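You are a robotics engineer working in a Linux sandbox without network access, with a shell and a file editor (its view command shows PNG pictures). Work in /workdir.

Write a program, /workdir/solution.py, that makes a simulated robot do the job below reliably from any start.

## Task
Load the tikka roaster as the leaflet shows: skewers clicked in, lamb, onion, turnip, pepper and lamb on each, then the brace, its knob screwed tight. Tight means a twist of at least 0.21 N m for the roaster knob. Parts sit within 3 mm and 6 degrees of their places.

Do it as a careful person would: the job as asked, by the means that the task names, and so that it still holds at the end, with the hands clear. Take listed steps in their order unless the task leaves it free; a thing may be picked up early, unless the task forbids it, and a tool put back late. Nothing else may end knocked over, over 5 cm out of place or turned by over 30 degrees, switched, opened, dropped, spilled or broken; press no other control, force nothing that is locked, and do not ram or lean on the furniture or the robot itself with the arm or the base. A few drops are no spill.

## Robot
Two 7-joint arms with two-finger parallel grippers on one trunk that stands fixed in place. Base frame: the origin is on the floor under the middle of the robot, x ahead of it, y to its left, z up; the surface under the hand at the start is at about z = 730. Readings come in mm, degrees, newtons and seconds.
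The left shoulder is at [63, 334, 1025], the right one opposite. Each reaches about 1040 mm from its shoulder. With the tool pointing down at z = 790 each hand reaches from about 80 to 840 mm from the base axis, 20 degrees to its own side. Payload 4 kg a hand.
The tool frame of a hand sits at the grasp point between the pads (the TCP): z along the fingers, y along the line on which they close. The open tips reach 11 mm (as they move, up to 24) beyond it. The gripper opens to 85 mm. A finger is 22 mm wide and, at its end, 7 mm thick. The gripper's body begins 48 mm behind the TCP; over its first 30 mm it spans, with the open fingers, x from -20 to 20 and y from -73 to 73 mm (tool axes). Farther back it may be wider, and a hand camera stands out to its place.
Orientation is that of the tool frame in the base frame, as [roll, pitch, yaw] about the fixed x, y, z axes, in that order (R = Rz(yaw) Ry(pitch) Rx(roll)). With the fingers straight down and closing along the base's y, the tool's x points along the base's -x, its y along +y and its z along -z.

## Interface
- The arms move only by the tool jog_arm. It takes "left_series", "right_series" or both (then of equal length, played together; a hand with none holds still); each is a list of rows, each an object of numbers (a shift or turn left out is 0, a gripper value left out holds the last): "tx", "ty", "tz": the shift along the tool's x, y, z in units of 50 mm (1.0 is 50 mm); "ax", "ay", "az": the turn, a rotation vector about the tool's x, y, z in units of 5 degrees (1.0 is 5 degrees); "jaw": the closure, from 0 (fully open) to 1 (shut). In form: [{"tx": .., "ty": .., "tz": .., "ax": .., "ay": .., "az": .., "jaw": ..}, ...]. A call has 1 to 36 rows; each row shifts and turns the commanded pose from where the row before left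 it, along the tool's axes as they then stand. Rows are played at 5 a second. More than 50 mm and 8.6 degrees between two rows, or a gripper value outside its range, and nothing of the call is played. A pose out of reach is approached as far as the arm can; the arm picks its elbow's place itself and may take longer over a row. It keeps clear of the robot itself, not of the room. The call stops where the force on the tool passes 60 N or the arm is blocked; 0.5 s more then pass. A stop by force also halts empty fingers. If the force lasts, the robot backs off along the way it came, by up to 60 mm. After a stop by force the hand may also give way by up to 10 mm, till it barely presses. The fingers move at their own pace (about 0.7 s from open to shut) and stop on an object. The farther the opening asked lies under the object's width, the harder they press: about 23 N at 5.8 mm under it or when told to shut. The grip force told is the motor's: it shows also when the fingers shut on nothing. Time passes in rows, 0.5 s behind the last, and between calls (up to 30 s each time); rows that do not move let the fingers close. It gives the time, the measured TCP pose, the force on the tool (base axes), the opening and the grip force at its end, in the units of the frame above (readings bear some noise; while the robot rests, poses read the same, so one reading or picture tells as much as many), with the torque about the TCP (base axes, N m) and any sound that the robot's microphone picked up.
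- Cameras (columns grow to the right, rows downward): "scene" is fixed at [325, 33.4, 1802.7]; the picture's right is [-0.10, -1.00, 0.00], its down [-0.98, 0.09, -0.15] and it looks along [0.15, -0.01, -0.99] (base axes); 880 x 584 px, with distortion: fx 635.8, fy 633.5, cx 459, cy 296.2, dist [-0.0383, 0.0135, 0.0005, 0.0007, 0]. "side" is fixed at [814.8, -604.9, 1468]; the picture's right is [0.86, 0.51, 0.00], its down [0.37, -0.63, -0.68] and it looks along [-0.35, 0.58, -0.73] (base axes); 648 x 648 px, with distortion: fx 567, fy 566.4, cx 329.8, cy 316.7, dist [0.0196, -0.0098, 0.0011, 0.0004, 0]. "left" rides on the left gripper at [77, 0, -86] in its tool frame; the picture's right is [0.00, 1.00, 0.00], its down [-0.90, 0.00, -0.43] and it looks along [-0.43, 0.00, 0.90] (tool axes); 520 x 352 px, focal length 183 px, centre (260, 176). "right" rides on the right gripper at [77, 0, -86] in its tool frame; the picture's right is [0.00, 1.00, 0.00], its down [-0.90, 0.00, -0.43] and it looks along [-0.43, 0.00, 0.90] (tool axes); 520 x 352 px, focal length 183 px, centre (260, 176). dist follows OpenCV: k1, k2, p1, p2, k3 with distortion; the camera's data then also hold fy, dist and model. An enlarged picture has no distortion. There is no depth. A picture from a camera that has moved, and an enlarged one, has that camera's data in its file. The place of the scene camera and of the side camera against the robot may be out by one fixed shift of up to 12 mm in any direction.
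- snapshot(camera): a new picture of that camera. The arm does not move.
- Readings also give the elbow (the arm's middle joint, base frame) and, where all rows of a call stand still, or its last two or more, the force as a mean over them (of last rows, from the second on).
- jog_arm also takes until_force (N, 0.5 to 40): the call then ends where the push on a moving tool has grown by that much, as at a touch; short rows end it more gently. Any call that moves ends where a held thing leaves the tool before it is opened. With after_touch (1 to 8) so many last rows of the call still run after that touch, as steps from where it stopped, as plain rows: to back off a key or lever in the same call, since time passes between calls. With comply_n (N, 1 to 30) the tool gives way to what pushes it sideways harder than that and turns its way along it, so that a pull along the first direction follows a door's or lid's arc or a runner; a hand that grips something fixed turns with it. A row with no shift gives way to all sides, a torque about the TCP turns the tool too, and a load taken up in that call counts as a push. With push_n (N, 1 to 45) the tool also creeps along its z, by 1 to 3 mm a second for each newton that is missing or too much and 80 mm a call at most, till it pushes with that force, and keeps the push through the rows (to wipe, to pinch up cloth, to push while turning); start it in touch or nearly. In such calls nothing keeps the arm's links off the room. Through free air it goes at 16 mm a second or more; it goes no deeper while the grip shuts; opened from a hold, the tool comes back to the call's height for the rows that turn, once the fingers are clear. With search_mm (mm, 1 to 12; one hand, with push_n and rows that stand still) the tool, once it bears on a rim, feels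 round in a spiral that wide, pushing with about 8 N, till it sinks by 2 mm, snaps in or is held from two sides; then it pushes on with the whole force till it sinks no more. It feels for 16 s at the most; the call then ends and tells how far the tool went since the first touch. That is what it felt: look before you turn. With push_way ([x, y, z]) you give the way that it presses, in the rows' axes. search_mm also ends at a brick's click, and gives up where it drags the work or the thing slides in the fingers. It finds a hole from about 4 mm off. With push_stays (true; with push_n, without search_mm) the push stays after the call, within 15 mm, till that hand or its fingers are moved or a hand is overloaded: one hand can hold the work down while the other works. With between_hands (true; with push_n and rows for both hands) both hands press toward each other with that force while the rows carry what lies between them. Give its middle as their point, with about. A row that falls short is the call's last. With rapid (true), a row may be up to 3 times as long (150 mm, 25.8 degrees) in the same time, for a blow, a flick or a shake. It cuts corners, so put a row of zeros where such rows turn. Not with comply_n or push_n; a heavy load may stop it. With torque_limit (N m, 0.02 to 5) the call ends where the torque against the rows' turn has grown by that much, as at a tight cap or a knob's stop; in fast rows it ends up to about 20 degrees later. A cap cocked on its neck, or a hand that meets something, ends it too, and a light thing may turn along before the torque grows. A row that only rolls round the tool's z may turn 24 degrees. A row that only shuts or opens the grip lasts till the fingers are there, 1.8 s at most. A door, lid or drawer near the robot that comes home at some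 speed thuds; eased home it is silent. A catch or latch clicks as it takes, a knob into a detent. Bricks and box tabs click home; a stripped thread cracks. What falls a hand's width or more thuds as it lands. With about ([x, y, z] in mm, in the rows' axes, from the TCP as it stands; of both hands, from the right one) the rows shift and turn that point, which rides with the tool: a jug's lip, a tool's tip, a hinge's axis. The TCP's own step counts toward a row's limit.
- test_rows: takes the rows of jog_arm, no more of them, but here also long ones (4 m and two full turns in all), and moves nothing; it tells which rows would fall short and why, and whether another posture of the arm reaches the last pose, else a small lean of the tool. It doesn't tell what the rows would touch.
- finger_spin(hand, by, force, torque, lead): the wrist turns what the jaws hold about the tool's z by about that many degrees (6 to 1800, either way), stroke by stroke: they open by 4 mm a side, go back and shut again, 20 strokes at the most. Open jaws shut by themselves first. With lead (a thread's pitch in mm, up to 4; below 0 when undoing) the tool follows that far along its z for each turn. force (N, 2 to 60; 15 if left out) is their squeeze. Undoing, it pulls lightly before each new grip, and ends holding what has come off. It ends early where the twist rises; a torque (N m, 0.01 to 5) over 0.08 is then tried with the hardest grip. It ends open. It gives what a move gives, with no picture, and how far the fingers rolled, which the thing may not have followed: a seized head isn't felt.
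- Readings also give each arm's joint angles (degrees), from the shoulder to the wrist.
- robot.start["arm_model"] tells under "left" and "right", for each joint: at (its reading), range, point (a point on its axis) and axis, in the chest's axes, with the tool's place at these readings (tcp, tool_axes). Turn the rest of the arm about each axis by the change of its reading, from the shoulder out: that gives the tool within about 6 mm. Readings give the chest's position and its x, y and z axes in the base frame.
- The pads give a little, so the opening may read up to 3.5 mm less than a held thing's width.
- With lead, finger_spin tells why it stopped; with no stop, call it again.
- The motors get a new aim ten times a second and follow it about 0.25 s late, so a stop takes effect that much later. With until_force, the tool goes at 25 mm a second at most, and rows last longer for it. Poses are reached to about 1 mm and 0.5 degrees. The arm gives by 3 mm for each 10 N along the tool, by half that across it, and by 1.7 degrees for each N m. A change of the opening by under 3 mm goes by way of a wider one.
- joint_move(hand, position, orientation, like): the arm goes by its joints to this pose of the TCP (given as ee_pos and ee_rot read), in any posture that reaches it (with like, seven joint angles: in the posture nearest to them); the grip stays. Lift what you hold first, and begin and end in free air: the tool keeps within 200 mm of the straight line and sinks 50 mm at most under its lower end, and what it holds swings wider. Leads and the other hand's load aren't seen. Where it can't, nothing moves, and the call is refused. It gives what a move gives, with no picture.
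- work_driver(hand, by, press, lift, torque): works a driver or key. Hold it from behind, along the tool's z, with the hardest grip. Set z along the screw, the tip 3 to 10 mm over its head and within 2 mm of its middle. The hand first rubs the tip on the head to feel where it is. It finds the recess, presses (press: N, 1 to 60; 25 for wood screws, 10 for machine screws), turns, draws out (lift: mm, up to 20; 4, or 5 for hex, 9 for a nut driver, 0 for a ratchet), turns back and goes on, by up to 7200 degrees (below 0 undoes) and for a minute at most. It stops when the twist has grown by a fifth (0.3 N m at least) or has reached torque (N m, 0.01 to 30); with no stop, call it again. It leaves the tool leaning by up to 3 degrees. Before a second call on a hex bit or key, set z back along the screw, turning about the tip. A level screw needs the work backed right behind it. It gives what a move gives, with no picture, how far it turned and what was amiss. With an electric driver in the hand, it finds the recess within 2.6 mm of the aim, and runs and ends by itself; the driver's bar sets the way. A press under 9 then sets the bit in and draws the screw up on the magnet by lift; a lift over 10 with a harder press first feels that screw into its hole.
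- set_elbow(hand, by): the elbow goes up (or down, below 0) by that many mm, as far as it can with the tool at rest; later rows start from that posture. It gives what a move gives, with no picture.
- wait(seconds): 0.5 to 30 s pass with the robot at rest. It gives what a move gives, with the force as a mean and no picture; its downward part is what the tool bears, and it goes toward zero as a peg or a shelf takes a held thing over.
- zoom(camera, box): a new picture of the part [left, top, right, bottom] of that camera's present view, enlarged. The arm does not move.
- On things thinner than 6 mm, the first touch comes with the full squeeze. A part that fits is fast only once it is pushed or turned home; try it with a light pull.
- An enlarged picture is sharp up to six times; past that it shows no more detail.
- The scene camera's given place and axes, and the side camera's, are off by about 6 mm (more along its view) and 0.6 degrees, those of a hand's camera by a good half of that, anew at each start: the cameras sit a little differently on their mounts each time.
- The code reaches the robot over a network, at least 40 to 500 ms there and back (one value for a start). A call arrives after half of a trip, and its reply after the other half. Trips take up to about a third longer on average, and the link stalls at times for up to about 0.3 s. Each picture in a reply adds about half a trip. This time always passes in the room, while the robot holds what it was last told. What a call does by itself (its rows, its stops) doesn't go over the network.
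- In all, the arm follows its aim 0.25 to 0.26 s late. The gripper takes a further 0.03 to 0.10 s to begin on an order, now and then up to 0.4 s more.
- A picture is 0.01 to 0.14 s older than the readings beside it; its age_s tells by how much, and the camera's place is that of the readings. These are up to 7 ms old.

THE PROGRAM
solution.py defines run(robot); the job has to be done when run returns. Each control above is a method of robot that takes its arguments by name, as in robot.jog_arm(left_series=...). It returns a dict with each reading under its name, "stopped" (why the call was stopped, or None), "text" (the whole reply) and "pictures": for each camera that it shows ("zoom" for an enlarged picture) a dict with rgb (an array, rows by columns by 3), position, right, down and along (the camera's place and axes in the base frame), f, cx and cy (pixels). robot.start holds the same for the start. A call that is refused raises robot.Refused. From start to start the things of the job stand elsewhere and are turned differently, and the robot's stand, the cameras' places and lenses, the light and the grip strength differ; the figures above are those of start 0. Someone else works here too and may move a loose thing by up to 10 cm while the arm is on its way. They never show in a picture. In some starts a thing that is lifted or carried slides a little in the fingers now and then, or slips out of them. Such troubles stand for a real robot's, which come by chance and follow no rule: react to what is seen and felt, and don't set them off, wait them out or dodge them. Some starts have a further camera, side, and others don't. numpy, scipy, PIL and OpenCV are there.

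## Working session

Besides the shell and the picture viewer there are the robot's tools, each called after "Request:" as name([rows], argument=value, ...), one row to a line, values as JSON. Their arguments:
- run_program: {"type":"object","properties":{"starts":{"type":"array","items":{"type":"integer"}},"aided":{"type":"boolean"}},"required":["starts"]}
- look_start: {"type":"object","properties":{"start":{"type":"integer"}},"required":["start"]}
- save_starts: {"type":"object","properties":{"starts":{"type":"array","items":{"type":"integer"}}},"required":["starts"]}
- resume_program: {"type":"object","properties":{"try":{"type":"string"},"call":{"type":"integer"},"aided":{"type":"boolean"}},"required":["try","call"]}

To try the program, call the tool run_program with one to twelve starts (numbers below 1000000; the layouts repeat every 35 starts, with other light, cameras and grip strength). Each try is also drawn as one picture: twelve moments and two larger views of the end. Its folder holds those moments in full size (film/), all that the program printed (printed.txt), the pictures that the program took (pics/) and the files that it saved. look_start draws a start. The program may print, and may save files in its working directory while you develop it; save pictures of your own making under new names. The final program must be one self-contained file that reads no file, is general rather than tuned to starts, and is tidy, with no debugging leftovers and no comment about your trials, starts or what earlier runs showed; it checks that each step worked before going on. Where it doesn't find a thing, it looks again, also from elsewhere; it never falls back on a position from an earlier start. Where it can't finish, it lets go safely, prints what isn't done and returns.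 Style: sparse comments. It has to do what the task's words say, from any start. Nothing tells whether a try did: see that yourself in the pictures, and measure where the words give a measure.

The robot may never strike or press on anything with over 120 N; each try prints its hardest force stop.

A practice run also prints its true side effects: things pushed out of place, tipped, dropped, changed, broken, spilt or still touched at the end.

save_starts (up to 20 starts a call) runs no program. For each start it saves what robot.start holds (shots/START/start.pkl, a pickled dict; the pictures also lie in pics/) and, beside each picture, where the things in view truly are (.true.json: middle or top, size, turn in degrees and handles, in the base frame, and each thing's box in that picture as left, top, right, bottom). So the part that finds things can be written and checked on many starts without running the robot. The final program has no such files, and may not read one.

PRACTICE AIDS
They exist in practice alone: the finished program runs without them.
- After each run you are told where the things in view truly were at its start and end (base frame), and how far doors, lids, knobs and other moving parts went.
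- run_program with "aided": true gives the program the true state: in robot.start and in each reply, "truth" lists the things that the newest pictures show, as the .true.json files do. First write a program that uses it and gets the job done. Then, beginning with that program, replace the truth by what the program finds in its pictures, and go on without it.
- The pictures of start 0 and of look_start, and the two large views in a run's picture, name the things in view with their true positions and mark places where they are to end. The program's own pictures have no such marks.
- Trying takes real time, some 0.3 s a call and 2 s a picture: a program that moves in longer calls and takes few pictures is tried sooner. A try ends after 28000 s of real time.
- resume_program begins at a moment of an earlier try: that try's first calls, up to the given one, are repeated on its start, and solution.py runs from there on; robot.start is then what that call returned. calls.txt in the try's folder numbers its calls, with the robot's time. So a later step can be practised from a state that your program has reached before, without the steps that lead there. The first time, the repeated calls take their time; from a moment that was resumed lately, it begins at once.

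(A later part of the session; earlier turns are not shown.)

```bash
cd /workdir && wc -l src/* && cat src/a_core.py src/b_shot.py
```

```text
   118 src/a_core.py
   275 src/b_shot.py
    78 src/c_things.py
   423 src/d_parts.py
   250 src/e_scene.py
   152 src/f_arm.py
   222 src/g_plan.py
   469 src/h_job.py
   152 src/x_dev.py
  2139 total
from itertools import product

import cv2
import numpy as np
from scipy.optimize import least_squares
from scipy.spatial import cKDTree
from scipy.spatial.transform import Rotation

UP = np.array([0.0, 0.0, 1.0])
TABLE, BOARD = 730.0, 739.0
norm, inverse = np.linalg.norm, np.linalg.inv


class Setback(Exception):
    """A step went wrong and may be tried again."""


def unit(v):
    return v / (norm(v, axis=-1, keepdims=True) + 1e-12)


def spin(axis, degrees):
    """Rotation matrices about a coordinate axis (0, 1 or 2)."""
    a = np.radians(degrees)
    i, j = (axis + 1) % 3, (axis + 2) % 3
    R = np.zeros(np.shape(a) + (3, 3))
    R[..., axis, axis] = 1
    R[..., i, i] = R[..., j, j] = np.cos(a)
    R[..., j, i] = np.sin(a)
    R[..., i, j] = -np.sin(a)
    return R


def rotation(vector):
    return Rotation.from_rotvec(vector, degrees=True).as_matrix()


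def frame(p=(0, 0, 0), R=np.eye(3)):
    T = np.zeros(np.broadcast_shapes(np.shape(p)[:-1], np.shape(R)[:-2]) + (4, 4))
    T[..., :3, :3], T[..., :3, 3], T[..., 3, 3] = R, p, 1
    return T


def shifted(T, shift):
    return frame(T[..., :3, 3] + shift, T[..., :3, :3])


def apply(T, P):
    return P @ np.swapaxes(T[..., :3, :3], -1, -2) + T[..., None, :3, 3]


def rigid(model, points):
    """The poses that carry the model's points closest to each set of points."""
    middle = points.mean(-2)
    u, _, v = np.linalg.svd(np.swapaxes(points - middle[..., None, :], -1, -2) @ (model - model.mean(0)))
    u[..., 2] *= np.linalg.det(u @ v)[..., None]
    return frame(middle, u @ v) @ frame(-model.mean(0))


def down(heading, tilt):
    """Tool pointing down, camera toward heading, then tilted so that it points that way."""
    return spin(2, heading) @ spin(0, 180) @ spin(1, tilt)


def bearing(v):
    return np.degrees(np.arctan2(v[..., 1], v[..., 0]))


def lean(T):
    return np.degrees(np.arccos(np.clip(T[..., 2, 2], -1, 1)))


def zyz(R):
    return bearing(R[..., 2]), lean(R), 180 - bearing(R[..., 2, :])


def over(value, limit):
    return np.maximum(value - limit, 0)


class Kinematics:
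    UPPER, FORE, HAND = 420.8, 314.4, 309.5
    SWIVELS = np.arange(-60, 61, 10.0)

    def __init__(self, side, chest):
        self.side = side
        self.shoulder = np.array(chest) + [60, 330 * side, 0]
        self.signs = np.array([-side, 1, side, 1, side, 1, side])

    def forward(self, q):
        a = np.moveaxis(q * self.signs, -1, 0)
        upper = spin(2, a[0]) @ spin(1, a[1]) @ spin(2, a[2])
        fore = upper @ spin(1, a[3])
        R = fore @ spin(2, a[4]) @ spin(1, a[5]) @ spin(2, a[6] + 180)
        elbow = self.shoulder + self.UPPER * upper[..., 2]
        wrist = elbow + self.FORE * fore[..., 2]
        return elbow, wrist, frame(wrist + self.HAND * R[..., 2], R)

    def postures(self, T):
        """Joint angles for each elbow swivel and both wrist folds: (..., postures, 7)."""
        w = T[..., None, :3, 3] - self.HAND * T[..., None, :3, 2] - self.shoulder
        d, a, b = norm(w, axis=-1), self.UPPER, self.FORE
        bend = np.degrees(np.arccos(np.clip((d * d - a * a - b * b) / (2 * a * b), -1, 1)))
        lift = np.degrees(np.arccos(np.clip((d * d + a * a - b * b) / (2 * a * d), -1, 1)))
        aim = spin(2, bearing(w)) @ spin(1, np.degrees(np.arccos(w[..., 2] / d)))
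        upper = aim @ spin(2, self.SWIVELS) @ spin(1, -lift)
        wrist = np.swapaxes(upper @ spin(1, bend), -1, -2) @ T[..., None, :3, :3] @ spin(2, 180)
        q = np.stack(np.broadcast_arrays(*zyz(upper), bend, *zyz(wrist)), -1)
        folded = q * [1, 1, 1, 1, 1, -1, 1] + [0, 0, 0, 0, 180, 0, 180]
        return (np.concatenate([q, folded], -2) * self.signs + 180) % 360 - 180

    def strain(self, q):
        """About 0 for an easy posture, over 1 near a joint limit or a singularity."""
        a = np.abs(np.moveaxis(q, -1, 0))
        terms = [over(a[4], 135) / 28, over(a[6], 140) / 24, over(55, a[3]) / 30, over(a[3], 128) / 8,
                 over(20, a[3]) / 4, over(32, a[5]) / 18, over(a[5], 95) / 15 + over(a[5], 110) / 2,
                 over(22, a[1]) / 14, a[2] / 200]
        return sum(t * t for t in terms)


MOUNT = frame([76.8, 0, -86.5], spin(2, 90) @ spin(0, -25.5))
FOCAL, PICTURE = 183.2, np.array([520, 352])


def fingertip(opening):
    """How far the fingertips reach beyond the TCP."""
    return np.interp(opening, [0, 18, 35, 56, 70, 85], [23.5, 23.5, 23, 19.5, 16, 11])


def hand_boxes(opening):
    """The hand as boxes in the tool frame: (box, low or high corner, xyz)."""
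    y, tip = opening / 2, fingertip(opening)
    finger = [[(-11, y, tip - 14), (11, y + 8, tip)], [(-11, y, tip - 38), (11, y + 14, tip - 14)],
              [(-14, y - 6, tip - 52), (14, y + 30, tip - 38)], [(-20, y - 14, tip - 68), (20, y + 38, tip - 52)],
              [(-20, 0, -95), (20, 73, min(-48, tip - 68))]]
    body = [[(-38, -45, -400), (38, 45, -85)], [(-56, -20, -120), (-20, 20, -78)], [(62, -16, -122), (100, 16, -78)],
            [(20, -10, -135), (70, 10, -104)], [(0, -50, -166), (78, 50, -136)]]
    return np.sort(np.concatenate([finger, np.array(finger) * [1, -1, 1], body]), axis=1)


def box_corners(boxes):
    return np.where(CORNERS > 0, boxes[:, 1:], boxes[:, :1])


def grid(centre, reach, step):
    """Level points round a centre: (x, y, xyz)."""
    x, y = (np.arange(-r, r + step / 2, step) for r in np.broadcast_to(reach, 2))
    return centre + np.stack(np.broadcast_arrays(x[:, None], y, 0), -1)


def sample(image, uv):
    at = np.nan_to_num(uv, nan=-9).reshape(-1, 2).astype(np.float32) - 0.5
    n = len(at)
    at = np.resize(at, (n // 1024 + 1, 1024, 2))
    values = cv2.remap(image, at, None, cv2.INTER_LINEAR, borderValue=(np.nan,) * 4)
    return values.reshape((-1,) + image.shape[2:])[:n].reshape(uv.shape[:-1] + image.shape[2:])


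def hues(log):
    """Red, yellow, green and light of log colours."""
    red, yellow = log[..., 0] - log[..., 1], log[..., 1] - log[..., 2]
    return red, yellow, yellow - 1.2 * red, log.mean(-1)


class Shot:
    """A hand camera's picture as white-balanced log colours; what the hand hides is NaN."""

    def __init__(self, picture, camera, tool, opening):
        self.camera, self.tool, self.rgb = camera, tool, picture["rgb"]
        self.f, self.centre = picture["f"], np.array([picture["cx"], picture["cy"]])
        self.log = cv2.GaussianBlur(np.log(self.rgb.astype(np.float32) + 10), (0, 0), 0.8)
        margin = 0.8 if camera.calibrated else 6
        fingers = box_corners(hand_boxes(opening)[:10] + [[-margin], [margin]])
        self.hide(apply(tool, np.maximum(fingers, [-99, -99, -75])))
        if camera.white is not None:
            self.balance()

    def balance(self):
        """Takes out the camera's white and then the light's local tint, as the bare counter shows it."""
        self.log -= self.camera.white
        cells = np.maximum(PICTURE * (self.eye[2] - TABLE) / self.f / 6, 4).astype(int)
        small, tint = cv2.resize(self.log, cells, interpolation=cv2.INTER_AREA), 0
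        for limit in (0.12, 0.06):
            red, _, green, light = hues(small - tint)
            plain = (np.abs(green) < limit) & (np.abs(red) < limit + 0.04) & (light > -1.1)
            channels = np.where(plain, np.moveaxis(small, -1, 0) - light, np.nan)
            tint = np.stack([mean_over(channel, disc(13), 0.12) for channel in channels], -1)
        self.log -= cv2.resize(tint, PICTURE)

    def hide(self, bodies):
        """Blanks out convex bodies, each given by its corners."""
        hidden = np.zeros(self.log.shape[:2], np.uint8)
        for body in bodies:
            corners = self.project(body)
            corners = corners[np.isfinite(corners[:, 0])]
            if len(corners):
                cv2.fillConvexPoly(hidden, cv2.convexHull(corners.astype(np.int32)), 1)
        self.log[hidden > 0] = np.nan

    @property
    def pose(self):
        return self.tool @ self.camera.mount

    @property
    def eye(self):
        return self.pose[:3, 3]

    def project(self, P):
        pose = self.pose
        q = (P - pose[:3, 3]) @ pose[:3, :3]
        return q[..., :2] / np.where(q[..., 2:] > 1, q[..., 2:], np.nan) * self.f + self.centre

    def rays(self, uv):
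        xy = (uv - self.centre) / self.f
        return unit(np.concatenate([xy, np.ones_like(xy[..., :1])], -1)) @ self.pose[:3, :3].T

    def on_level(self, uv, z):
        ray = self.rays(uv)
        return self.eye + ray * (z - self.eye[2]) / ray[..., 2:]

    def scale(self, P):
        """Pixels to the millimetre at P."""
        return self.f / ((P - self.eye) @ self.pose[:3, 2])

    def colours(self, P):
        return sample(self.log, self.project(P))

    def across(self, P, tangents):
        """Where outline points appear, and the picture's direction across the outline there."""
        uv = self.project(P)
        along = unit(self.project(P + 0.1 * tangents) - uv)
        return uv, np.stack([-along[..., 1], along[..., 0]], -1)

    def step(self, uv, normal, polarity, width=0.8):
        """Edge strength: the rise in brightness (polarity 1 or -1) or any change of colour (0)."""
        change = sample(self.log, uv + width * normal) - sample(self.log, uv - width * normal)
        return np.where(polarity == 0, norm(change, axis=-1) / 1.7, polarity * change.mean(-1))


class Camera:
    def __init__(self):
        self.mount, self.calibrated, self.white = MOUNT, False, None

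    def balance(self, shots, bare_points):
        """Takes the usual colour at these points for white."""
        self.white = np.nanmedian([shot.colours(bare_points) for shot in shots[::3]], (0, 1, 2)).astype(np.float32)
        for shot in shots:
            shot.balance()


def outline(points, tangents, polarity=0):
    """Rows of point, tangent and edge polarity."""
    points, tangents = np.broadcast_arrays(points, tangents)
    return np.concatenate([points, tangents, np.full(points.shape[:-1] + (1,), polarity)], -1).reshape(-1, 7)


def circle(centre, radius, count, polarity=0, R=np.eye(3)):
    turns = R @ spin(2, np.arange(count) * 360 / count)
    return outline(centre + radius * turns[..., 0], turns[..., 1], polarity)


def line(a, b, count, polarity=0):
    a, b = np.array(a, float), np.array(b, float)
    return outline(a + np.linspace(0, 1, count)[:, None] * (b - a), unit(b - a), polarity)


def polygon(corners, spacing):
    sides = zip(corners, np.roll(corners, -1, 0))
    return np.vstack([line(a, b, int(norm(b - a) / spacing) + 2)[1:-1] for a, b in sides])


def placed(T, model):
    return np.c_[apply(T, model[:, :3]), model[:, 3:6] @ T[:3, :3].T, model[:, 6]]


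def flanks(a, b, radii, count, eye):
    """The two edges that a rod or a cone from a to b shows to the eye."""
    side = unit(np.cross(b - a, a - eye))
    return np.vstack([line(a + k * radii[0] * side, b + k * radii[-1] * side, count) for k in (1, -1)])


def silhouette(model, thickness, eye):
    """A plate's outline as the eye sees it: the lower edge where its side faces the eye."""
    facing = np.cross(eye - model[:, :3], model[:, 3:6])[:, 2] > 0
    return model - np.outer(facing, [0, 0, thickness, 0, 0, 0, 0])


def edge_score(shots, model, poses, slack=1.0):
    """How well an outline, set at each of the poses, lies on edges of the pictures."""
    total = count = 0
    for shot in shots:
        P, tangents = apply(poses, model[:, :3]), model[:, 3:6] @ np.swapaxes(poses[..., :3, :3], -1, -2)
        uv, normal = shot.across(P, tangents)
        strength = shot.step(uv, normal, model[:, 6], np.maximum(slack * shot.scale(P), 0.8)[..., None])
        total = total + np.nansum(np.tanh(strength / 0.15), -1)
        count = count + np.isfinite(strength).sum(-1)
    return total / np.maximum(count, 0.5 * len(model))


def find_edges(shot, model, reach):
    """For each outline point the strongest edge within reach (mm) across it; NaN where there is none."""
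    uv, normal = shot.across(model[:, :3], model[:, 3:6])
    scale = shot.scale(model[:, :3])[:, None]
    offsets = np.linspace(-1, 1, 25) * np.maximum(reach * scale, 1.5)
    strength = shot.step(uv[:, None] + offsets[..., None] * normal[:, None], normal[:, None], model[:, 6:])
    seen = np.isfinite(strength).all(1)
    strength, i = np.nan_to_num(strength), np.arange(len(uv))
    peak = strength.argmax(1)
    j = np.clip(peak, 1, 23)
    before, top, after = strength[i, j - 1], strength[i, j], strength[i, j + 1]
    offset = offsets[i, j] + (offsets[:, 1] - offsets[:, 0]) * (before - after) / (2 * (before - 2 * top + after) - 1e-6)
    offset[~seen | (peak != j) | (top < 0.03)] = np.nan
    return uv + offset[:, None] * normal, normal / scale, seen


def fit_outline(shots, model, x, spread, reaches):
    """Moves the parameters x of model(x, shot) onto the pictures' edges; spread is how far each may be off.
    Returns them with the share of the visible outline that lies on an edge."""
    start = x = np.array(x, float)
    spread = np.array(spread, float)
    for reach in reaches:
        edges = [find_edges(shot, model(x, shot), reach) for shot in shots]

        def misses(x):
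            found = []
            for shot, (uv, normal, _) in zip(shots, edges):
                points = model(x, shot)[:, :3]
                found.append(((shot.project(points) - uv) * normal).sum(1))
            return np.concatenate(found)

        miss = misses(x)
        slopes = np.stack([(misses(x + step) - miss) / 1e-3 for step in np.diag(spread) * 1e-3], 1)
        usable = np.isfinite(slopes).all(1)
        miss, slopes, change = miss[usable], slopes[usable], np.zeros(len(x))
        for width in reach * np.array([1, 0.7, 0.5, 0.35, 0.25, 0.25]):
            weights = 1 / (1 + ((miss + slopes @ change) / width) ** 2) ** 2 / (0.3 + width) ** 2
            change = -np.linalg.solve(slopes.T * weights @ slopes + np.eye(len(x)),
                                      slopes.T * weights @ miss + (x - start) / spread)
        x = x + change * spread
    seen = sum(e[2].sum() for e in edges)
    return x, np.sum(np.abs(misses(x)) < reaches[-1] / 2) / max(seen, 0.25 * len(usable))


def flat_edges(shot, points):
    """The edges seen at a grid of level points, as doubled directions of length 0 to 1."""
    view = np.stack([cv2.GaussianBlur(c, (3, 3), 0.6) for c in np.moveaxis(shot.colours(points), -1, 0)], -1)
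    gx, gy = np.gradient(view, axis=(0, 1))
    edges = ((gx + 1j * gy) ** 2).sum(-1)
    return edges / (np.abs(edges) + 1e-3)


def spread_over(values, kernel):
    return cv2.filter2D(np.nan_to_num(values).astype(np.float32), -1, kernel.astype(np.float32),
                        borderType=cv2.BORDER_CONSTANT)


def mean_over(values, kernel, least=0.4):
    return spread_over(values, kernel) / np.maximum(spread_over(np.isfinite(values), kernel), least)


def disc(outer, inner=0.0):
    r = norm(grid(np.zeros(3), int(outer) + 1, 1), axis=-1)
    kernel = (r <= outer) & (r >= inner)
    return kernel / kernel.sum()


def peaks(score, points, floor, apart):
    """The best places of a score over a grid of points, best first."""
    found, score = [], score.copy()
    while score.max() > floor and len(found) < 20:
        at = np.unravel_index(score.argmax(), score.shape)
        found.append((points[at], score[at]))
        score[norm((points - points[at])[..., :2], axis=-1) < apart] = floor
    return found


def match_flat(shots, model, points, turns, bonus=0):
    """Searches a grid of level points for a flat outline; returns poses with their scores (0 to 1), best first."""
    step = points[1, 0, 0] - points[0, 0, 0]
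    edges = np.array([flat_edges(shot, points) for shot in shots])
    edges = np.nansum(edges, 0) / np.maximum(np.isfinite(edges).sum(0), 1)
    best, heading = np.full(edges.shape, -2.0), np.zeros(edges.shape)
    for turn in turns:
        m = placed(frame(R=spin(2, turn)), model)
        cells = np.round(m[:, :2] / step).astype(int)
        half = np.abs(cells).max(0)
        kernel = np.zeros(2 * half + 1, complex)
        np.add.at(kernel, tuple((cells + half).T), -(m[:, 3] + 1j * m[:, 4]) ** 2 / len(m))
        score = spread_over(edges.real, kernel.real) + spread_over(edges.imag, kernel.imag) + bonus
        heading[score > best] = turn
        best = np.maximum(best, score)
    return [(frame(at[:3], spin(2, at[3])), score) for at, score in peaks(best, np.dstack([points, heading]), -2, 60)]
```

```bash
cd /workdir && cat src/c_things.py src/d_parts.py
```

```text
COUNTER, COUNTER_REACH = np.array([590.0, 110.0, TABLE]), (380, 520)
THIRDS = spin(2, np.array([0, 120, 240]))
ALL_ROUND = spin(2, np.arange(0, 360, 15))
SOCKETS = THIRDS @ np.array([56.0, 0, 0])
DISH, RIM, BOSS, COLLAR, SHOULDER, STUD, ROD = 4.5, 22.0, 19.2, 32.6, 152.0, 170.0, 133.5
LEAFLET = np.array([[0, 210, 0], [0, -210, 0], [0, -210, 297], [0, 210, 297]]) @ spin(1, 30).T
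STAND = np.array([[25, 78, 0], [-25, 78, 0], [-25, -78, 0], [25, -78, 0]], float)


def coloured(name, log):
    red, yellow, green, light = hues(log)
    return {"lamb": lambda: (red > 0.33) & (yellow > -0.15) & (np.abs(yellow - 0.8 * red + 0.38) > 0.085),
            "onion": lambda: (green < -0.1) & (yellow < np.minimum(0.16 - 0.45 * red, 0.04)) & (light > -1.1),
            "turnip": lambda: (green > 0.075) & (np.abs(red) < 0.115) & (light > -0.95),
            "pepper": lambda: red < -0.25,
            "wood": lambda: (np.abs(red - 0.2) < 0.1) & (green > 0.05) & (yellow > 0.22),
            "board": lambda: coloured("wood", log) | (red > 0.4) & (np.abs(yellow - 0.8 * red + 0.38) < 0.085),
            "black": lambda: (light < -0.65) & (np.abs(red) < 0.2) & (np.abs(yellow) < 0.2),
            "bare": lambda: (np.abs(green) < 0.075) & (np.abs(red) < 0.12) & (light > -1.05)}[name]()


def views_of(shots, points, steepest=10.0):
    """The colours of the points in each picture, but for those seen at too flat an angle."""
    views = np.array([shot.colours(points) for shot in shots])
    for view, shot in zip(views, shots):
        ray = shot.eye - points
        view[norm(ray[..., :2], axis=-1) > steepest * ray[..., 2]] = np.nan
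    return views


def colour_share(name, shots, points, steepest=10.0):
    """For each point, the share of the pictures that show this colour there; NaN where none shows it."""
    views = views_of(shots, points, steepest)
    seen = np.isfinite(views[..., 0]).sum(0)
    return coloured(name, views).sum(0) / np.where(seen, seen, np.nan)


def balls(points, radius):
    points = np.reshape(points, (-1, 3))
    return np.c_[points, np.full(len(points), radius)]


def column(foot, top, radius, spacing=5):
    return balls(np.linspace(foot, top, int(norm(top - foot) / spacing) + 2), radius)


def placed_balls(T, body):
    return np.c_[apply(T, body[:, :3]), body[:, 3]]


def nudged(pose, x, pivot=np.zeros(3)):
    return pose @ frame(pivot + x[:3], rotation(x[3:])) @ frame(-pivot)


def find_wall(shots):
    points = grid(COUNTER + [0, 470, 0], (350, 200), 2)
    return match_flat(shots, line([-300, 0, 0], [300, 0, 0], 150), points, np.arange(-4, 4.1, 0.25))[0]


def find_leaflet(shots):
    points = grid(COUNTER + [220, -60, 6], (130, 400), 2)
    foot = match_flat(shots, line(*LEAFLET[:2], 100), points, np.arange(-6, 6.1, 0.5))[0][0]
    poses = foot @ frame(grid(np.zeros(3), (15, 200), 3).reshape(-1, 3))
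    scores = edge_score(shots, polygon(LEAFLET, 12), poses, 2.5)
    return poses[scores.argmax()], scores.max()


def find_stand(shots, centre, reach):
    points = grid(centre + 18 * UP, reach, 2)
    wood = spread_over(colour_share("wood", shots, points), disc(16))
    return match_flat(shots, polygon(STAND, 3), points, np.arange(0, 180, 3), np.minimum(wood, 0.25) - 0.25)[0]


def seen_from(pose, shot):
    """Where the eye is in the frame of a pose."""
    return (shot.eye - pose[:3, 3]) @ pose[:3, :3]


class Part:
    """Something to be fitted. Its z points up once it is in place.
    A hold is a handle, a turn of the hand and a cost; tilts and margins (of the opening) map to costs.
    In the fingers it may slide across z, sink along it or pivot; nudges are the offsets tried in fitting it."""

    turns, handle, focus = ALL_ROUND, np.zeros(3), np.zeros(3)
    firm, thin, clearance, leeway, vagueness = True, False, 1.5, 12, 0
    slides, sinks, pivots, play, clear = [0], [0], [0], 1.5, 0.45

    def __init__(self, pose, doubt=0.0):
        self.pose, self.doubt = pose, doubt
        self.floors, self.bumps = [TABLE], np.zeros((0, 4))
        self.gripped = self.held = self.origin = self.lay = None

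    @property
    def holds(self):
        return [(self.handle, np.eye(3), 0)]

    @property
    def middle(self):
        return apply(self.pose, self.focus[None])[0]

    @property
    def at(self):
        return self.pose[:3, 3]

    @property
    def hulls(self):
        return box_corners(self.box[None])

    def beside(self, other):
        return norm((self.middle - other.middle)[:2]) < 24

    def fit(self, shots, spread, reaches):
        """Moves the pose onto the pictures' edges; returns the share of the outline that lies on them."""
        def model(x, shot):
            pose = nudged(self.pose, x, self.handle)
            return placed(pose, self.outline(seen_from(pose, shot)))

        x, quality = fit_outline(shots, model, np.zeros(6), spread, reaches)
        self.pose = nudged(self.pose, x, self.handle)
        return quality

    def shows(self, shot):
        """Whether the picture shows the part at its pose."""
        return type(self)(self.pose).fit([shot], [1, 1, 1, 0.5, 0.5, 0.5], [2, 1.5]) > 0.35

    def best_of(self, shots, poses, slack):
        poses = poses.reshape(-1, 4, 4)
        scores = sum(edge_score([shot], self.outline(seen_from(self.pose, shot)), poses, slack) for shot in shots)
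        self.pose = poses[scores.argmax()]

    def span(self, held):
        """The width between the fingers."""
        return self.width

    def follow(self, shot):
        """Finds how a part sits in the hand; only a clear picture counts, and only a slide by more than its play."""
        self.pose = start = shot.tool @ self.gripped
        closing = self.gripped[1, :3]
        pivoted = start @ frame(self.handle, rotation(np.outer(self.pivots, closing))) @ frame(-self.handle)
        slid = np.outer(self.slides, np.cross(closing, UP))[:, None] - np.outer(self.sinks, UP)
        self.best_of([shot], pivoted[:, None, None] @ frame(slid), 0.6)
        if self.fit([shot], self.looseness, [2, 1.5, 1.2]) > self.clear:
            self.held = inverse(shot.tool) @ self.pose if norm((self.pose - start)[:3, 3]) > self.play else self.gripped
        self.pose = shot.tool @ self.held


class Skewer(Part):
    kind, width, radius, handle = "skewer", 4.8, 90, 98 * UP
    tilts, margins = {4: 0.15, 12: 0, 20: 0.1, 30: 0.6, 65: 1.5}, {15: 0}
    pivots, looseness = np.arange(-14, 14, 0.25), [0.5, 0.3, 1.5, 0.3, 1, 0.01]
    play, clear, leeway, nudges = 4.0, 0.55, 42, [0, 0, 0, 2.5, -2.5, 5, -5]
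    box = np.array([[-10, -10, -26], [10, 10, ROD]])
    hulls = box_corners(np.array([[[-11, -11, -15], [11, 11, 1]], [[-3, -3, 0], [3, 3, ROD]]]))
    body = np.vstack([column(0 * UP, (ROD - 2.5) * UP, 2.5), balls(-7 * UP, 11)])

    @staticmethod
    def rod(foot, top, eye):
        return np.vstack([flanks(foot, top - 13 * UP, [2.5], 14, eye),
                          flanks(top - 11 * UP, top - 2 * UP, [2.3, 1.0], 3, eye)])

    def outline(self, eye):
        return np.vstack([circle(-1 * UP, 10, 36), self.rod(8 * UP, ROD * UP, eye)])

    @classmethod
    def search(cls, scene, shots, centre, reach):
        stand, score = find_stand(shots, centre, reach)
        if score < 0.5:
            return []
        scene.stand = stand
        holes = stand @ frame(np.outer([-50, 0, 50], [0, 1, 0]) + 13.7 * UP)
        wood = [np.nan_to_num(colour_share("wood", shots, grid(hole[:3, 3], 5, 1)), nan=1).mean() for hole in holes]
        return [cls(hole) for hole, share in zip(holes, wood) if share < 0.5]

    def locate(self, scene, shots):
        self.pose = frame(self.at)
        self.best_of(shots, shifted(self.pose, grid(np.zeros(3), 7, 1)), 1.5)
        self.best_of(shots, frame(self.at, rotation(grid(np.zeros(3), 5, 0.4).reshape(-1, 3))), 1.0)
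        quality = self.fit(shots, [3, 3, 0.3, 1.5, 1.5, 0.01], [3, 2, 1.5, 1])
        self.origin = self.pose
        return quality > 0.35 and self.shows(shots[-1])


def brace_plan():
    end, hole = SOCKETS[0], [1, 1, 1, -1, -1, -1, 1]
    arm = np.vstack([line([45, 6, 0], [17, 6, 0], 10), line([17, -6, 0], [45, -6, 0], 10), circle(end, 4, 10) * hole,
                     np.delete(circle(end, 11, 24), range(10, 15), 0), circle(np.zeros(3), 16, 36)[3:10]])
    return np.vstack([circle(np.zeros(3), 4.5, 12) * hole] + [placed(frame(R=R @ spin(2, 180)), arm) for R in THIRDS])


class Brace(Part):
    kind, width, radius, handle, thin = "brace", 11.8, 75, np.array([-31.0, 0, -2]), True
    turns, tilts, margins = THIRDS, {0: 0.15, 12: 0, 24: 0.3, 40: 1}, {14: 0}
    slides, pivots, play, looseness = np.arange(-7, 8), np.arange(-16, 17, 2), 0.3, [2, 0.7, 1, 1, 3, 2]
    nudges = [0, 0, 0, 1.2, -1.2, 0, 2.5, -2.5]
    plan, box = brace_plan(), np.array([[-67, -67, -4], [67, 67, 0]])
    hulls = apply(frame(R=THIRDS)[:, None], box_corners(np.array([[[-68, -12, -4], [14, 12, 0]]])))[:, 0]
    body = np.vstack([balls(circle(-11 * UP, 23, 16)[:, :3], 11), balls(-11 * UP, 11)]
                     + [column(-4 * UP, -1.1 * end - 4 * UP, 5) for end in SOCKETS])

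    def outline(self, eye):
        return silhouette(self.plan, 4, eye)

    @classmethod
    def search(cls, scene, shots, centre, reach):
        points = grid(centre + 22.4 * UP, reach, 2)
        puck = spread_over(colour_share("wood", shots, points), disc(15))
        pose, score = match_flat(shots, cls.plan, points, np.arange(0, 120, 4), np.minimum(2 * puck, 0.5) - 0.5)[0]
        return [cls(pose)] if score > 0.4 else []

    def locate(self, scene, shots):
        turned = self.pose @ frame(R=spin(2, np.arange(-6, 7, 3)))
        self.best_of(shots, shifted(turned[:, None, None], grid(np.zeros(3), 6, 1.5)), 1.5)
        quality = self.fit(shots, [4, 4, 2, 0.3, 0.3, 3], [3, 2, 1.5, 1])
        self.floors = [self.at[2] - 4 - self.clearance]
        return quality > 0.35 and self.shows(shots[-1])


class Fallen:
    """A steel part that may lie anyhow: flat turns it level, and its anchors may each be at another height."""

    thin, vagueness, play, clear, pivots = True, 7, 0.5, 0.5, np.arange(-16, 16, 0.5)

    @classmethod
    def match(cls, shot, shots, points, turns):
        """Matches the outline flat in one picture, then sets it at the heights on which all pictures agree."""
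        model = placed(cls.flat, cls(cls.flat).outline(900 * cls.flat[2, :3]))
        for pose, score in match_flat([shot], model, points, turns)[:2]:
            views = [view for view in shots if np.isfinite(view.colours(apply(pose, model[:, :3]))).mean() > 0.5]
            if score > 0.3 and len(views) > 1:
                part = cls(pose @ cls.flat)
                anchors = shot.on_level(shot.project(apply(part.pose, cls.anchors)), pose[2, 3] + cls.rises[..., None])
                part.best_of(views, rigid(cls.anchors, anchors), 1.5)
                part.doubt = 1.5 * (1 - part.fit(views, cls.freedom, [3, 2, 1.5]))
                part.doubt += np.nanmean(colour_share("board", views, apply(part.pose, cls.steel)))
                yield part

    @classmethod
    def search(cls, scene, shots, centre, reach):
        found = []
        for shot, level in product(shots, cls.levels):
            points = grid(centre + level * UP, reach, 2)
            rows, columns = np.nonzero(np.isfinite(views_of([shot], points, 1.3)[0, ..., 0]))
            if len(rows) > 3000:
                found += cls.match(shot, shots, points[min(rows):max(rows), min(columns):max(columns)], cls.headings)
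        distinct = []
        for part in sorted(found, key=lambda part: part.doubt):
            if part.doubt < 0.9 and part.middle[2] > TABLE - 8 and not any(part.beside(other) for other in distinct):
                distinct.append(part)
        return distinct

    def locate(self, scene, shots):
        level = self.pose @ inverse(self.flat)
        turns = bearing(level[:3, 0]) + np.arange(-14, 15, 1)
        found = [part for part in self.match(shots[-1], shots, grid(level[:3, 3], 100, 1.25), turns) if part.beside(self)]
        if found:
            self.pose = found[0].pose
        return self.fit(shots, self.freedom, [2, 1.5, 1]) > 0.35 and self.shows(shots[-1])


class FallenSkewer(Fallen, Skewer):
    focus, radius, slides, sinks = 55 * UP, 100, np.arange(-8, 8.5), np.arange(-6, 13, 2)
    turns, tilts = spin(2, np.arange(0, 360, 10)), {-60: 2, -45: 1.5, 45: 0.3, 55: 0, 65: 0, 78: 0.5, 90: 1}
    holds = [(height * UP, np.eye(3), cost) for height, cost in ((45, 0), (30, 0.3), (70, 0.2), (95, 0.5), (115, 1))]
    flat, levels, headings = frame(R=spin(1, 90)) @ frame(-focus), [14], np.arange(0, 360, 2)
    anchors, freedom = np.array([[0, 0, 0], [0, 10, 0], [0, 0, ROD]]), [3, 3, 3, 3, 3, 0.01]
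    steel = np.vstack([np.outer(np.arange(10, 120, 8), UP), circle(-7 * UP, 7, 16)[:, :3]])
    rises = np.array([(foot, foot, tip) for foot, tip in product(range(-4, 36, 2), range(-12, 70, 2))])

    def outline(self, eye):
        foot = [flanks(-12 * UP, -2 * UP, [10], 5, eye), flanks(-25 * UP, -17 * UP, [3], 3, eye)]
        for height, facing in ((0, 1), (-13.4, -1)):
            rim = circle(height * UP, 10, 16)
            foot.append(rim[1::2] if facing * (eye[2] - height) > 0.3 * norm(eye) else
                        circle(height * UP, 10, 16, R=spin(2, bearing(eye) - 79))[:8])
        return np.vstack([self.rod(8 * UP, ROD * UP, eye), *foot])


class FallenBrace(Fallen, Brace):
    tilts = {-20: 1, **Brace.tilts}
    flat, levels, headings = np.eye(4), [12, STUD], np.arange(0, 120, 4)
    anchors, freedom, steel = SOCKETS, [3] * 6, np.vstack(-np.linspace(0.2, 0.8, 7)[:, None, None] * SOCKETS)
    rises = np.array(list(product(range(-16, 33, 4), repeat=3)))


class Knob(Part):
    kind, width, radius, clearance = "knob", 31.4, 35, 3.0
    tilts, margins = {0: 0, 25: 0, 40: 0.2, 65: 1}, {18: 0, 9: 0.5}
    slides, looseness, nudges = np.arange(-7, 7, 0.5), [2, 0.5, 2, 0.1, 1, 0.01], [0, 0, 0, 1.5, -1.5]
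    box, body = np.array([[-16, -16, -10], [16, 16, 10]]), balls(-4 * UP, 18)

    def outline(self, eye):
        return silhouette(circle(10 * UP, 15.2, 48), 12, eye)

    @classmethod
    def search(cls, scene, shots, centre, reach):
        points = grid(centre + 14 * UP, reach, 2)
        light = np.nanmean(views_of(shots, points, 1.3), (0, -1))
        light = np.where(np.isfinite(light), mean_over(light, disc(4), 0.1), np.nan)
        ring = [np.roll(light, at, (0, 1)) for at in circle(np.zeros(3), 14, 8)[:, :2].round().astype(int)]
        contrast = np.sort(np.nan_to_num(ring - light), 0)[2]
        score = np.minimum(contrast, 1) * spread_over(colour_share("black", shots, points, 1.3), disc(7))
        score[norm(points - scene.roaster.at, axis=-1) < 105] = 0
        return [cls(frame(at - 4 * UP), 1 - value) for at, value in peaks(score, points, 0.4, 40)[:3]]

    def locate(self, scene, shots):
        self.best_of(shots, shifted(self.pose, grid(np.zeros(3), 8, 1)), 2.0)
        self.fit(shots, [4, 4, 2, 0.01, 0.01, 0.01], [3, 2, 1.5])
        return all(self.shows(shot) for shot in shots)

    def shows(self, shot):
        inner, outer = (np.nanmedian(shot.colours(circle(self.at, radius, 36)[:, :3])) for radius in (10, 24))
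        return inner < min(outer - 0.35, -0.6)


class Piece(Part):
    """Food: a box with round corners and edges, pierced along z."""

    firm, radius, margins = False, 45, {16: 0, 8: 0.5}
    turns = np.array([spin(0, flip) @ spin(2, turn) for flip in (0, 180) for turn in range(0, 360, 90)])
    tilts = {-30: 1.8, -15: 1.2, 0: 0.3, 12: 0.1, 22: 0, 30: 0, 40: 0.2, 50: 0.5, 60: 0.8, 70: 1.1, 90: 1.5}
    holds = [(np.zeros(3), spin(2, skew), (skew != 0) * (1.5 + abs(skew) / 60)) for skew in (0, -15, 15, -30, 30, 45)]
    holds.append((np.zeros(3), spin(0, 90), 1))
    slides, looseness, nudges = np.arange(-9, 9, 0.5), [1, 1, 0.5, 2, 2, 3], [0, 0, 2.5, -2.5]

    def __init__(self, pose, doubt=0.0):
        super().__init__(pose, doubt)
        half = np.array([self.width + 2, self.width + 2, self.height]) / 2
        self.box = np.array([-half, half])
        self.body = balls(grid(np.zeros(3), half[0] - half[2], half[0] - half[2]), half[2])

    @classmethod
    def search(cls, scene, shots, centre, reach):
        points = grid(centre + 14 * UP, reach, 2)
        share = colour_share(cls.kind, shots, points, 1.3)
        found = []
        for at, score in peaks(mean_over(share, disc(8)) - mean_over(share, disc(17, 13)), points, 0.3, 30):
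            piece = cls(frame(at))
            miss = piece.measure([shot for shot in shots if np.isfinite(views_of([shot], at[None], 1.3)).all()])
            piece.pose[:3, 3], piece.doubt = at, 1 - score + miss / 4
            if piece.doubt < 1.4:
                piece.settle(scene, shots)
                found.append(piece)
        return found

    def own(self, view, away):
        return coloured(self.kind, view)

    def signs(self, shot):
        """The planes from the eye that graze the piece, as normals, and the ray to its hole if one shows."""
        scale, uv = shot.scale(self.at), shot.project(self.at)
        cells = grid(np.zeros(3), 40, 0.5)[..., :2]
        view = sample(shot.log, uv + cells * scale)
        away = norm(cells, axis=-1)
        mask = (spread_over(self.own(view, away) & (away < 34), disc(5)) > 0.45).astype(np.uint8)
        labels = cv2.connectedComponents(mask)[1]
        votes = np.bincount(labels[(away < 15) & (mask > 0)], minlength=2)
        if votes.max() < 400:
            return np.zeros((0, 3)), None
        hull = cv2.convexHull(np.argwhere(np.isin(labels, np.flatnonzero(votes > 150)))[:, ::-1].astype(np.int32))
        corners = hull[:, 0, ::-1]
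        outward = spin(2, np.arange(0, 360, 12))[:, :2, 0]
        extreme = corners[(corners @ outward.T).argmax(0)]
        at = uv + (cells[tuple(extreme.T)] + 0.25 * outward) * scale
        clear = np.isfinite(sample(shot.log, at + 2.5 * scale * outward)[:, 0])
        normals = unit(np.cross(shot.rays(at + outward[:, ::-1] * [-1, 1]), shot.rays(at)))

        inside = cv2.fillConvexPoly(np.zeros(mask.shape, np.uint8), hull, 1)
        light = np.where(inside, view[..., 1 if self.kind == "pepper" else 0], np.nan)
        dark = mean_over(light, disc(15, 10), 0.1) - spread_over(light, disc(6))
        dark[spread_over(inside, disc(13)) < 0.93] = 0
        peak = np.unravel_index(dark.argmax(), dark.shape)
        return normals[clear], shot.rays(uv + cells[peak] * scale) if dark[peak] > 0.25 else None

    def extent(self, directions):
        """How far the piece reaches in these directions of its own frame."""
        half_width, half_height, corners = self.shape
        across = half_width * norm(directions[..., :2], corners, axis=-1)
        return (across ** 1.25 + np.abs(half_height * directions[..., 2]) ** 1.25) ** 0.8

    def span(self, held):
        return self.width + 2 * (self.extent(held[..., 1, :3]) - self.shape[0])

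    def outline(self, eye):
        toward = unit(eye)
        around = rotation(np.outer(np.linspace(0, 360, 49), toward)) @ unit(np.cross(toward, [0.3, 1, 0]))
        normals = unit(around + np.outer(self.extent(around), toward) / norm(eye))[:, None]
        rim = (self.extent(normals + 0.02 * np.eye(3)) - self.extent(normals - 0.02 * np.eye(3))) / 0.04
        length = np.r_[0, np.cumsum(norm(np.cross(np.diff(rim, axis=0), toward), axis=1))]
        rim = np.transpose([np.interp(np.linspace(0, length[-1], 49), length, values) for values in rim.T])
        edge = outline((rim[1:] + rim[:-1]) / 2, unit(np.diff(rim, axis=0)))
        return np.vstack([edge, circle((self.height / 2 - 2.5) * UP, 3.6, 12)])

    def measure(self, shots):
        """Fits the pose to the outlines and the hole; returns how far the outlines miss it, in mm."""
        signs = [(shot.eye, *self.signs(shot)) for shot in shots]
        signs = [sign for sign in signs if len(sign[1]) >= 12]
        if not signs:
            return np.inf
        normals = np.vstack([planes for _, planes, _ in signs])
        offsets = np.concatenate([planes @ eye for eye, planes, _ in signs])

        def misses(R, centre):
            found = [centre @ normals.T + self.extent(normals @ R) - offsets]
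            for eye, _, hole in signs:
                facing = (R[..., 2] * unit(eye - centre)).sum(-1, keepdims=True)
                if hole is None:
                    found += [6 * over(np.abs(facing), 0.5)] * 2
                else:
                    mouth = np.sign(facing) * np.clip((np.sqrt(over(1, facing ** 2)) - 0.08) / 0.22, 0, 1)
                    found += [np.cross(hole, centre + mouth * (self.height / 2 - 2) * R[..., 2] - eye)] * 2
            return np.concatenate(found, -1)

        turns = np.concatenate([spin(2, heading) @ spin(1, tilt) @ spin(2, np.arange(0, 90, 10) - heading)
                                for tilt in range(0, 91, 15) for heading in range(0, 360, 15)])
        weak, usual = np.diag([0.01, 0.01, 0.3]), np.r_[self.at[:2], TABLE + 14]
        centres = (offsets - self.extent(normals @ turns)) @ normals + usual @ weak
        centres = centres @ inverse(normals.T @ normals + weak)
        best = np.log1p(misses(turns, centres) ** 2).sum(-1).argmin()
        fit = least_squares(lambda x: np.r_[misses(rotation(x[3:]) @ turns[best], x[:3]), (x[:3] - usual) / [40, 40, 14]],
                            np.r_[centres[best], 0, 0, 0], loss="cauchy", f_scale=0.8, x_scale=[1, 1, 1, 4, 4, 4])
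        R = rotation(fit.x[3:]) @ turns[best]
        self.pose = frame(fit.x[:3], R if R[2, 2] > 0 else R @ spin(0, 180))
        return np.percentile(np.abs(fit.fun[:len(normals)]), 75)

    def settle(self, scene, shots):
        """Sets the piece square on what it lies on, unless it leans on something."""
        foot = np.r_[self.at[:2], BOARD - 4]
        ring = np.vstack([circle(foot, radius, 48)[:, :3] for radius in (29, 34)])
        other = max(1 - np.nanmean(colour_share(self.kind, shots, ring)), 0.1)
        bare, board = (np.nanmean(colour_share(name, shots, ring)) / other for name in ("bare", "board"))
        even = max(bare, board) > 0.95
        nearest = np.abs(self.pose[2, :3]).argmax()
        upward = self.pose[:3, nearest] * np.sign(self.pose[2, nearest])
        askew = np.degrees(np.arccos(min(upward[2], 1)))
        level = self.at[2] - (self.height if nearest == 2 else self.width + 1) / 2
        floor = BOARD if (board > bare if even else level > BOARD - 4 and board > 0.15) else TABLE
        self.floors = [TABLE, BOARD]
        if scene.roaster.holds(self.at):
            floor, even, self.floors = TABLE + DISH, False, [TABLE + DISH]
        if even or askew < 17 and abs(level - floor) < 4.5 or askew < 25 and floor == BOARD and level > BOARD - 0.5:
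            R = rotation(askew * unit(np.cross(upward, UP))) @ self.pose[:3, :3]
            self.pose = frame(self.at + (floor - level) * UP, R)
            self.floors = [other for other in self.floors if other >= floor]

    def shows(self, shot):
        ring = np.vstack([circle((self.height / 2 - 1) * UP, radius, 24)[:, :3] for radius in (13, 15)])
        return np.nanmean(colour_share(self.kind, [shot], apply(self.pose, ring))) > 0.45

    def locate(self, scene, shots):
        seen = self.at
        for shot in shots:
            scene.mask(shot)
        if len(self.signs(shots[-1])[0]) < 12 or self.measure(shots) > 1.5 or norm(self.at - seen) > 30:
            return False
        self.settle(scene, shots)
        if not scene.roaster.holds(self.at):
            self.bumps = surroundings(shots, self)
        return True


class Lamb(Piece):
    kind, width, height, shape, pinch = "lamb", 33.0, 26.0, (16.8, 13.4, 1.49), 4.5

    def own(self, view, away):
        """Its sheen can have the red board's colour, which counts only where no board is near."""
        if coloured("board", view)[away > 28].mean() > 0.02:
            return coloured("lamb", view)
        return view[..., 0] - view[..., 1] > 0.32


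class Onion(Piece):
    kind, width, height, shape, pinch = "onion", 34.0, 16.0, (17.4, 8.3, 1.27), 2.9


class Turnip(Piece):
    kind, width, height, shape, pinch = "turnip", 30.3, 21.0, (15.6, 10.8, 1.22), 3.0


class Pepper(Piece):
    kind, width, height, shape, pinch = "pepper", 35.0, 15.0, (17.7, 7.8, 1.33), 3.8


FOODS = [Lamb, Onion, Turnip, Pepper]
LAYERS = [*FOODS, Lamb]
FALLEN = {Skewer: FallenSkewer, Brace: FallenBrace}


def surroundings(shots, piece):
    """Balls for the boards and for whatever else stands round a piece, from their colours."""
    points = grid(np.r_[piece.at[:2], BOARD - 3], 90, 2)
    bare, board = (colour_share(name, shots, points) for name in ("bare", "board"))
    food = spread_over(sum(colour_share(kind.kind, shots, points) for kind in FOODS) > 0.6, disc(5)) > 0.6
    free = (spread_over(food, disc(4)) > 0.02) | np.isnan(bare)
    core = (spread_over((board > 0) | free, disc(7)) > 0.93) & (spread_over(board > 0, disc(7)) > 0.3)
    flat = spread_over(core, disc(8)) > 0.01
    other = spread_over((bare == 0) & ~flat & ~free, disc(1.5)) > 0.85
    near = (norm(points - piece.at, axis=-1) < 75) & (np.indices(flat.shape) % 2 == 0).all(0)
    return np.vstack([balls(points[near & flat & (board > 0.6)], 3)]
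                     + [balls(points[near & other] + height * UP, 3) for height in (3, 15, 27)])
```

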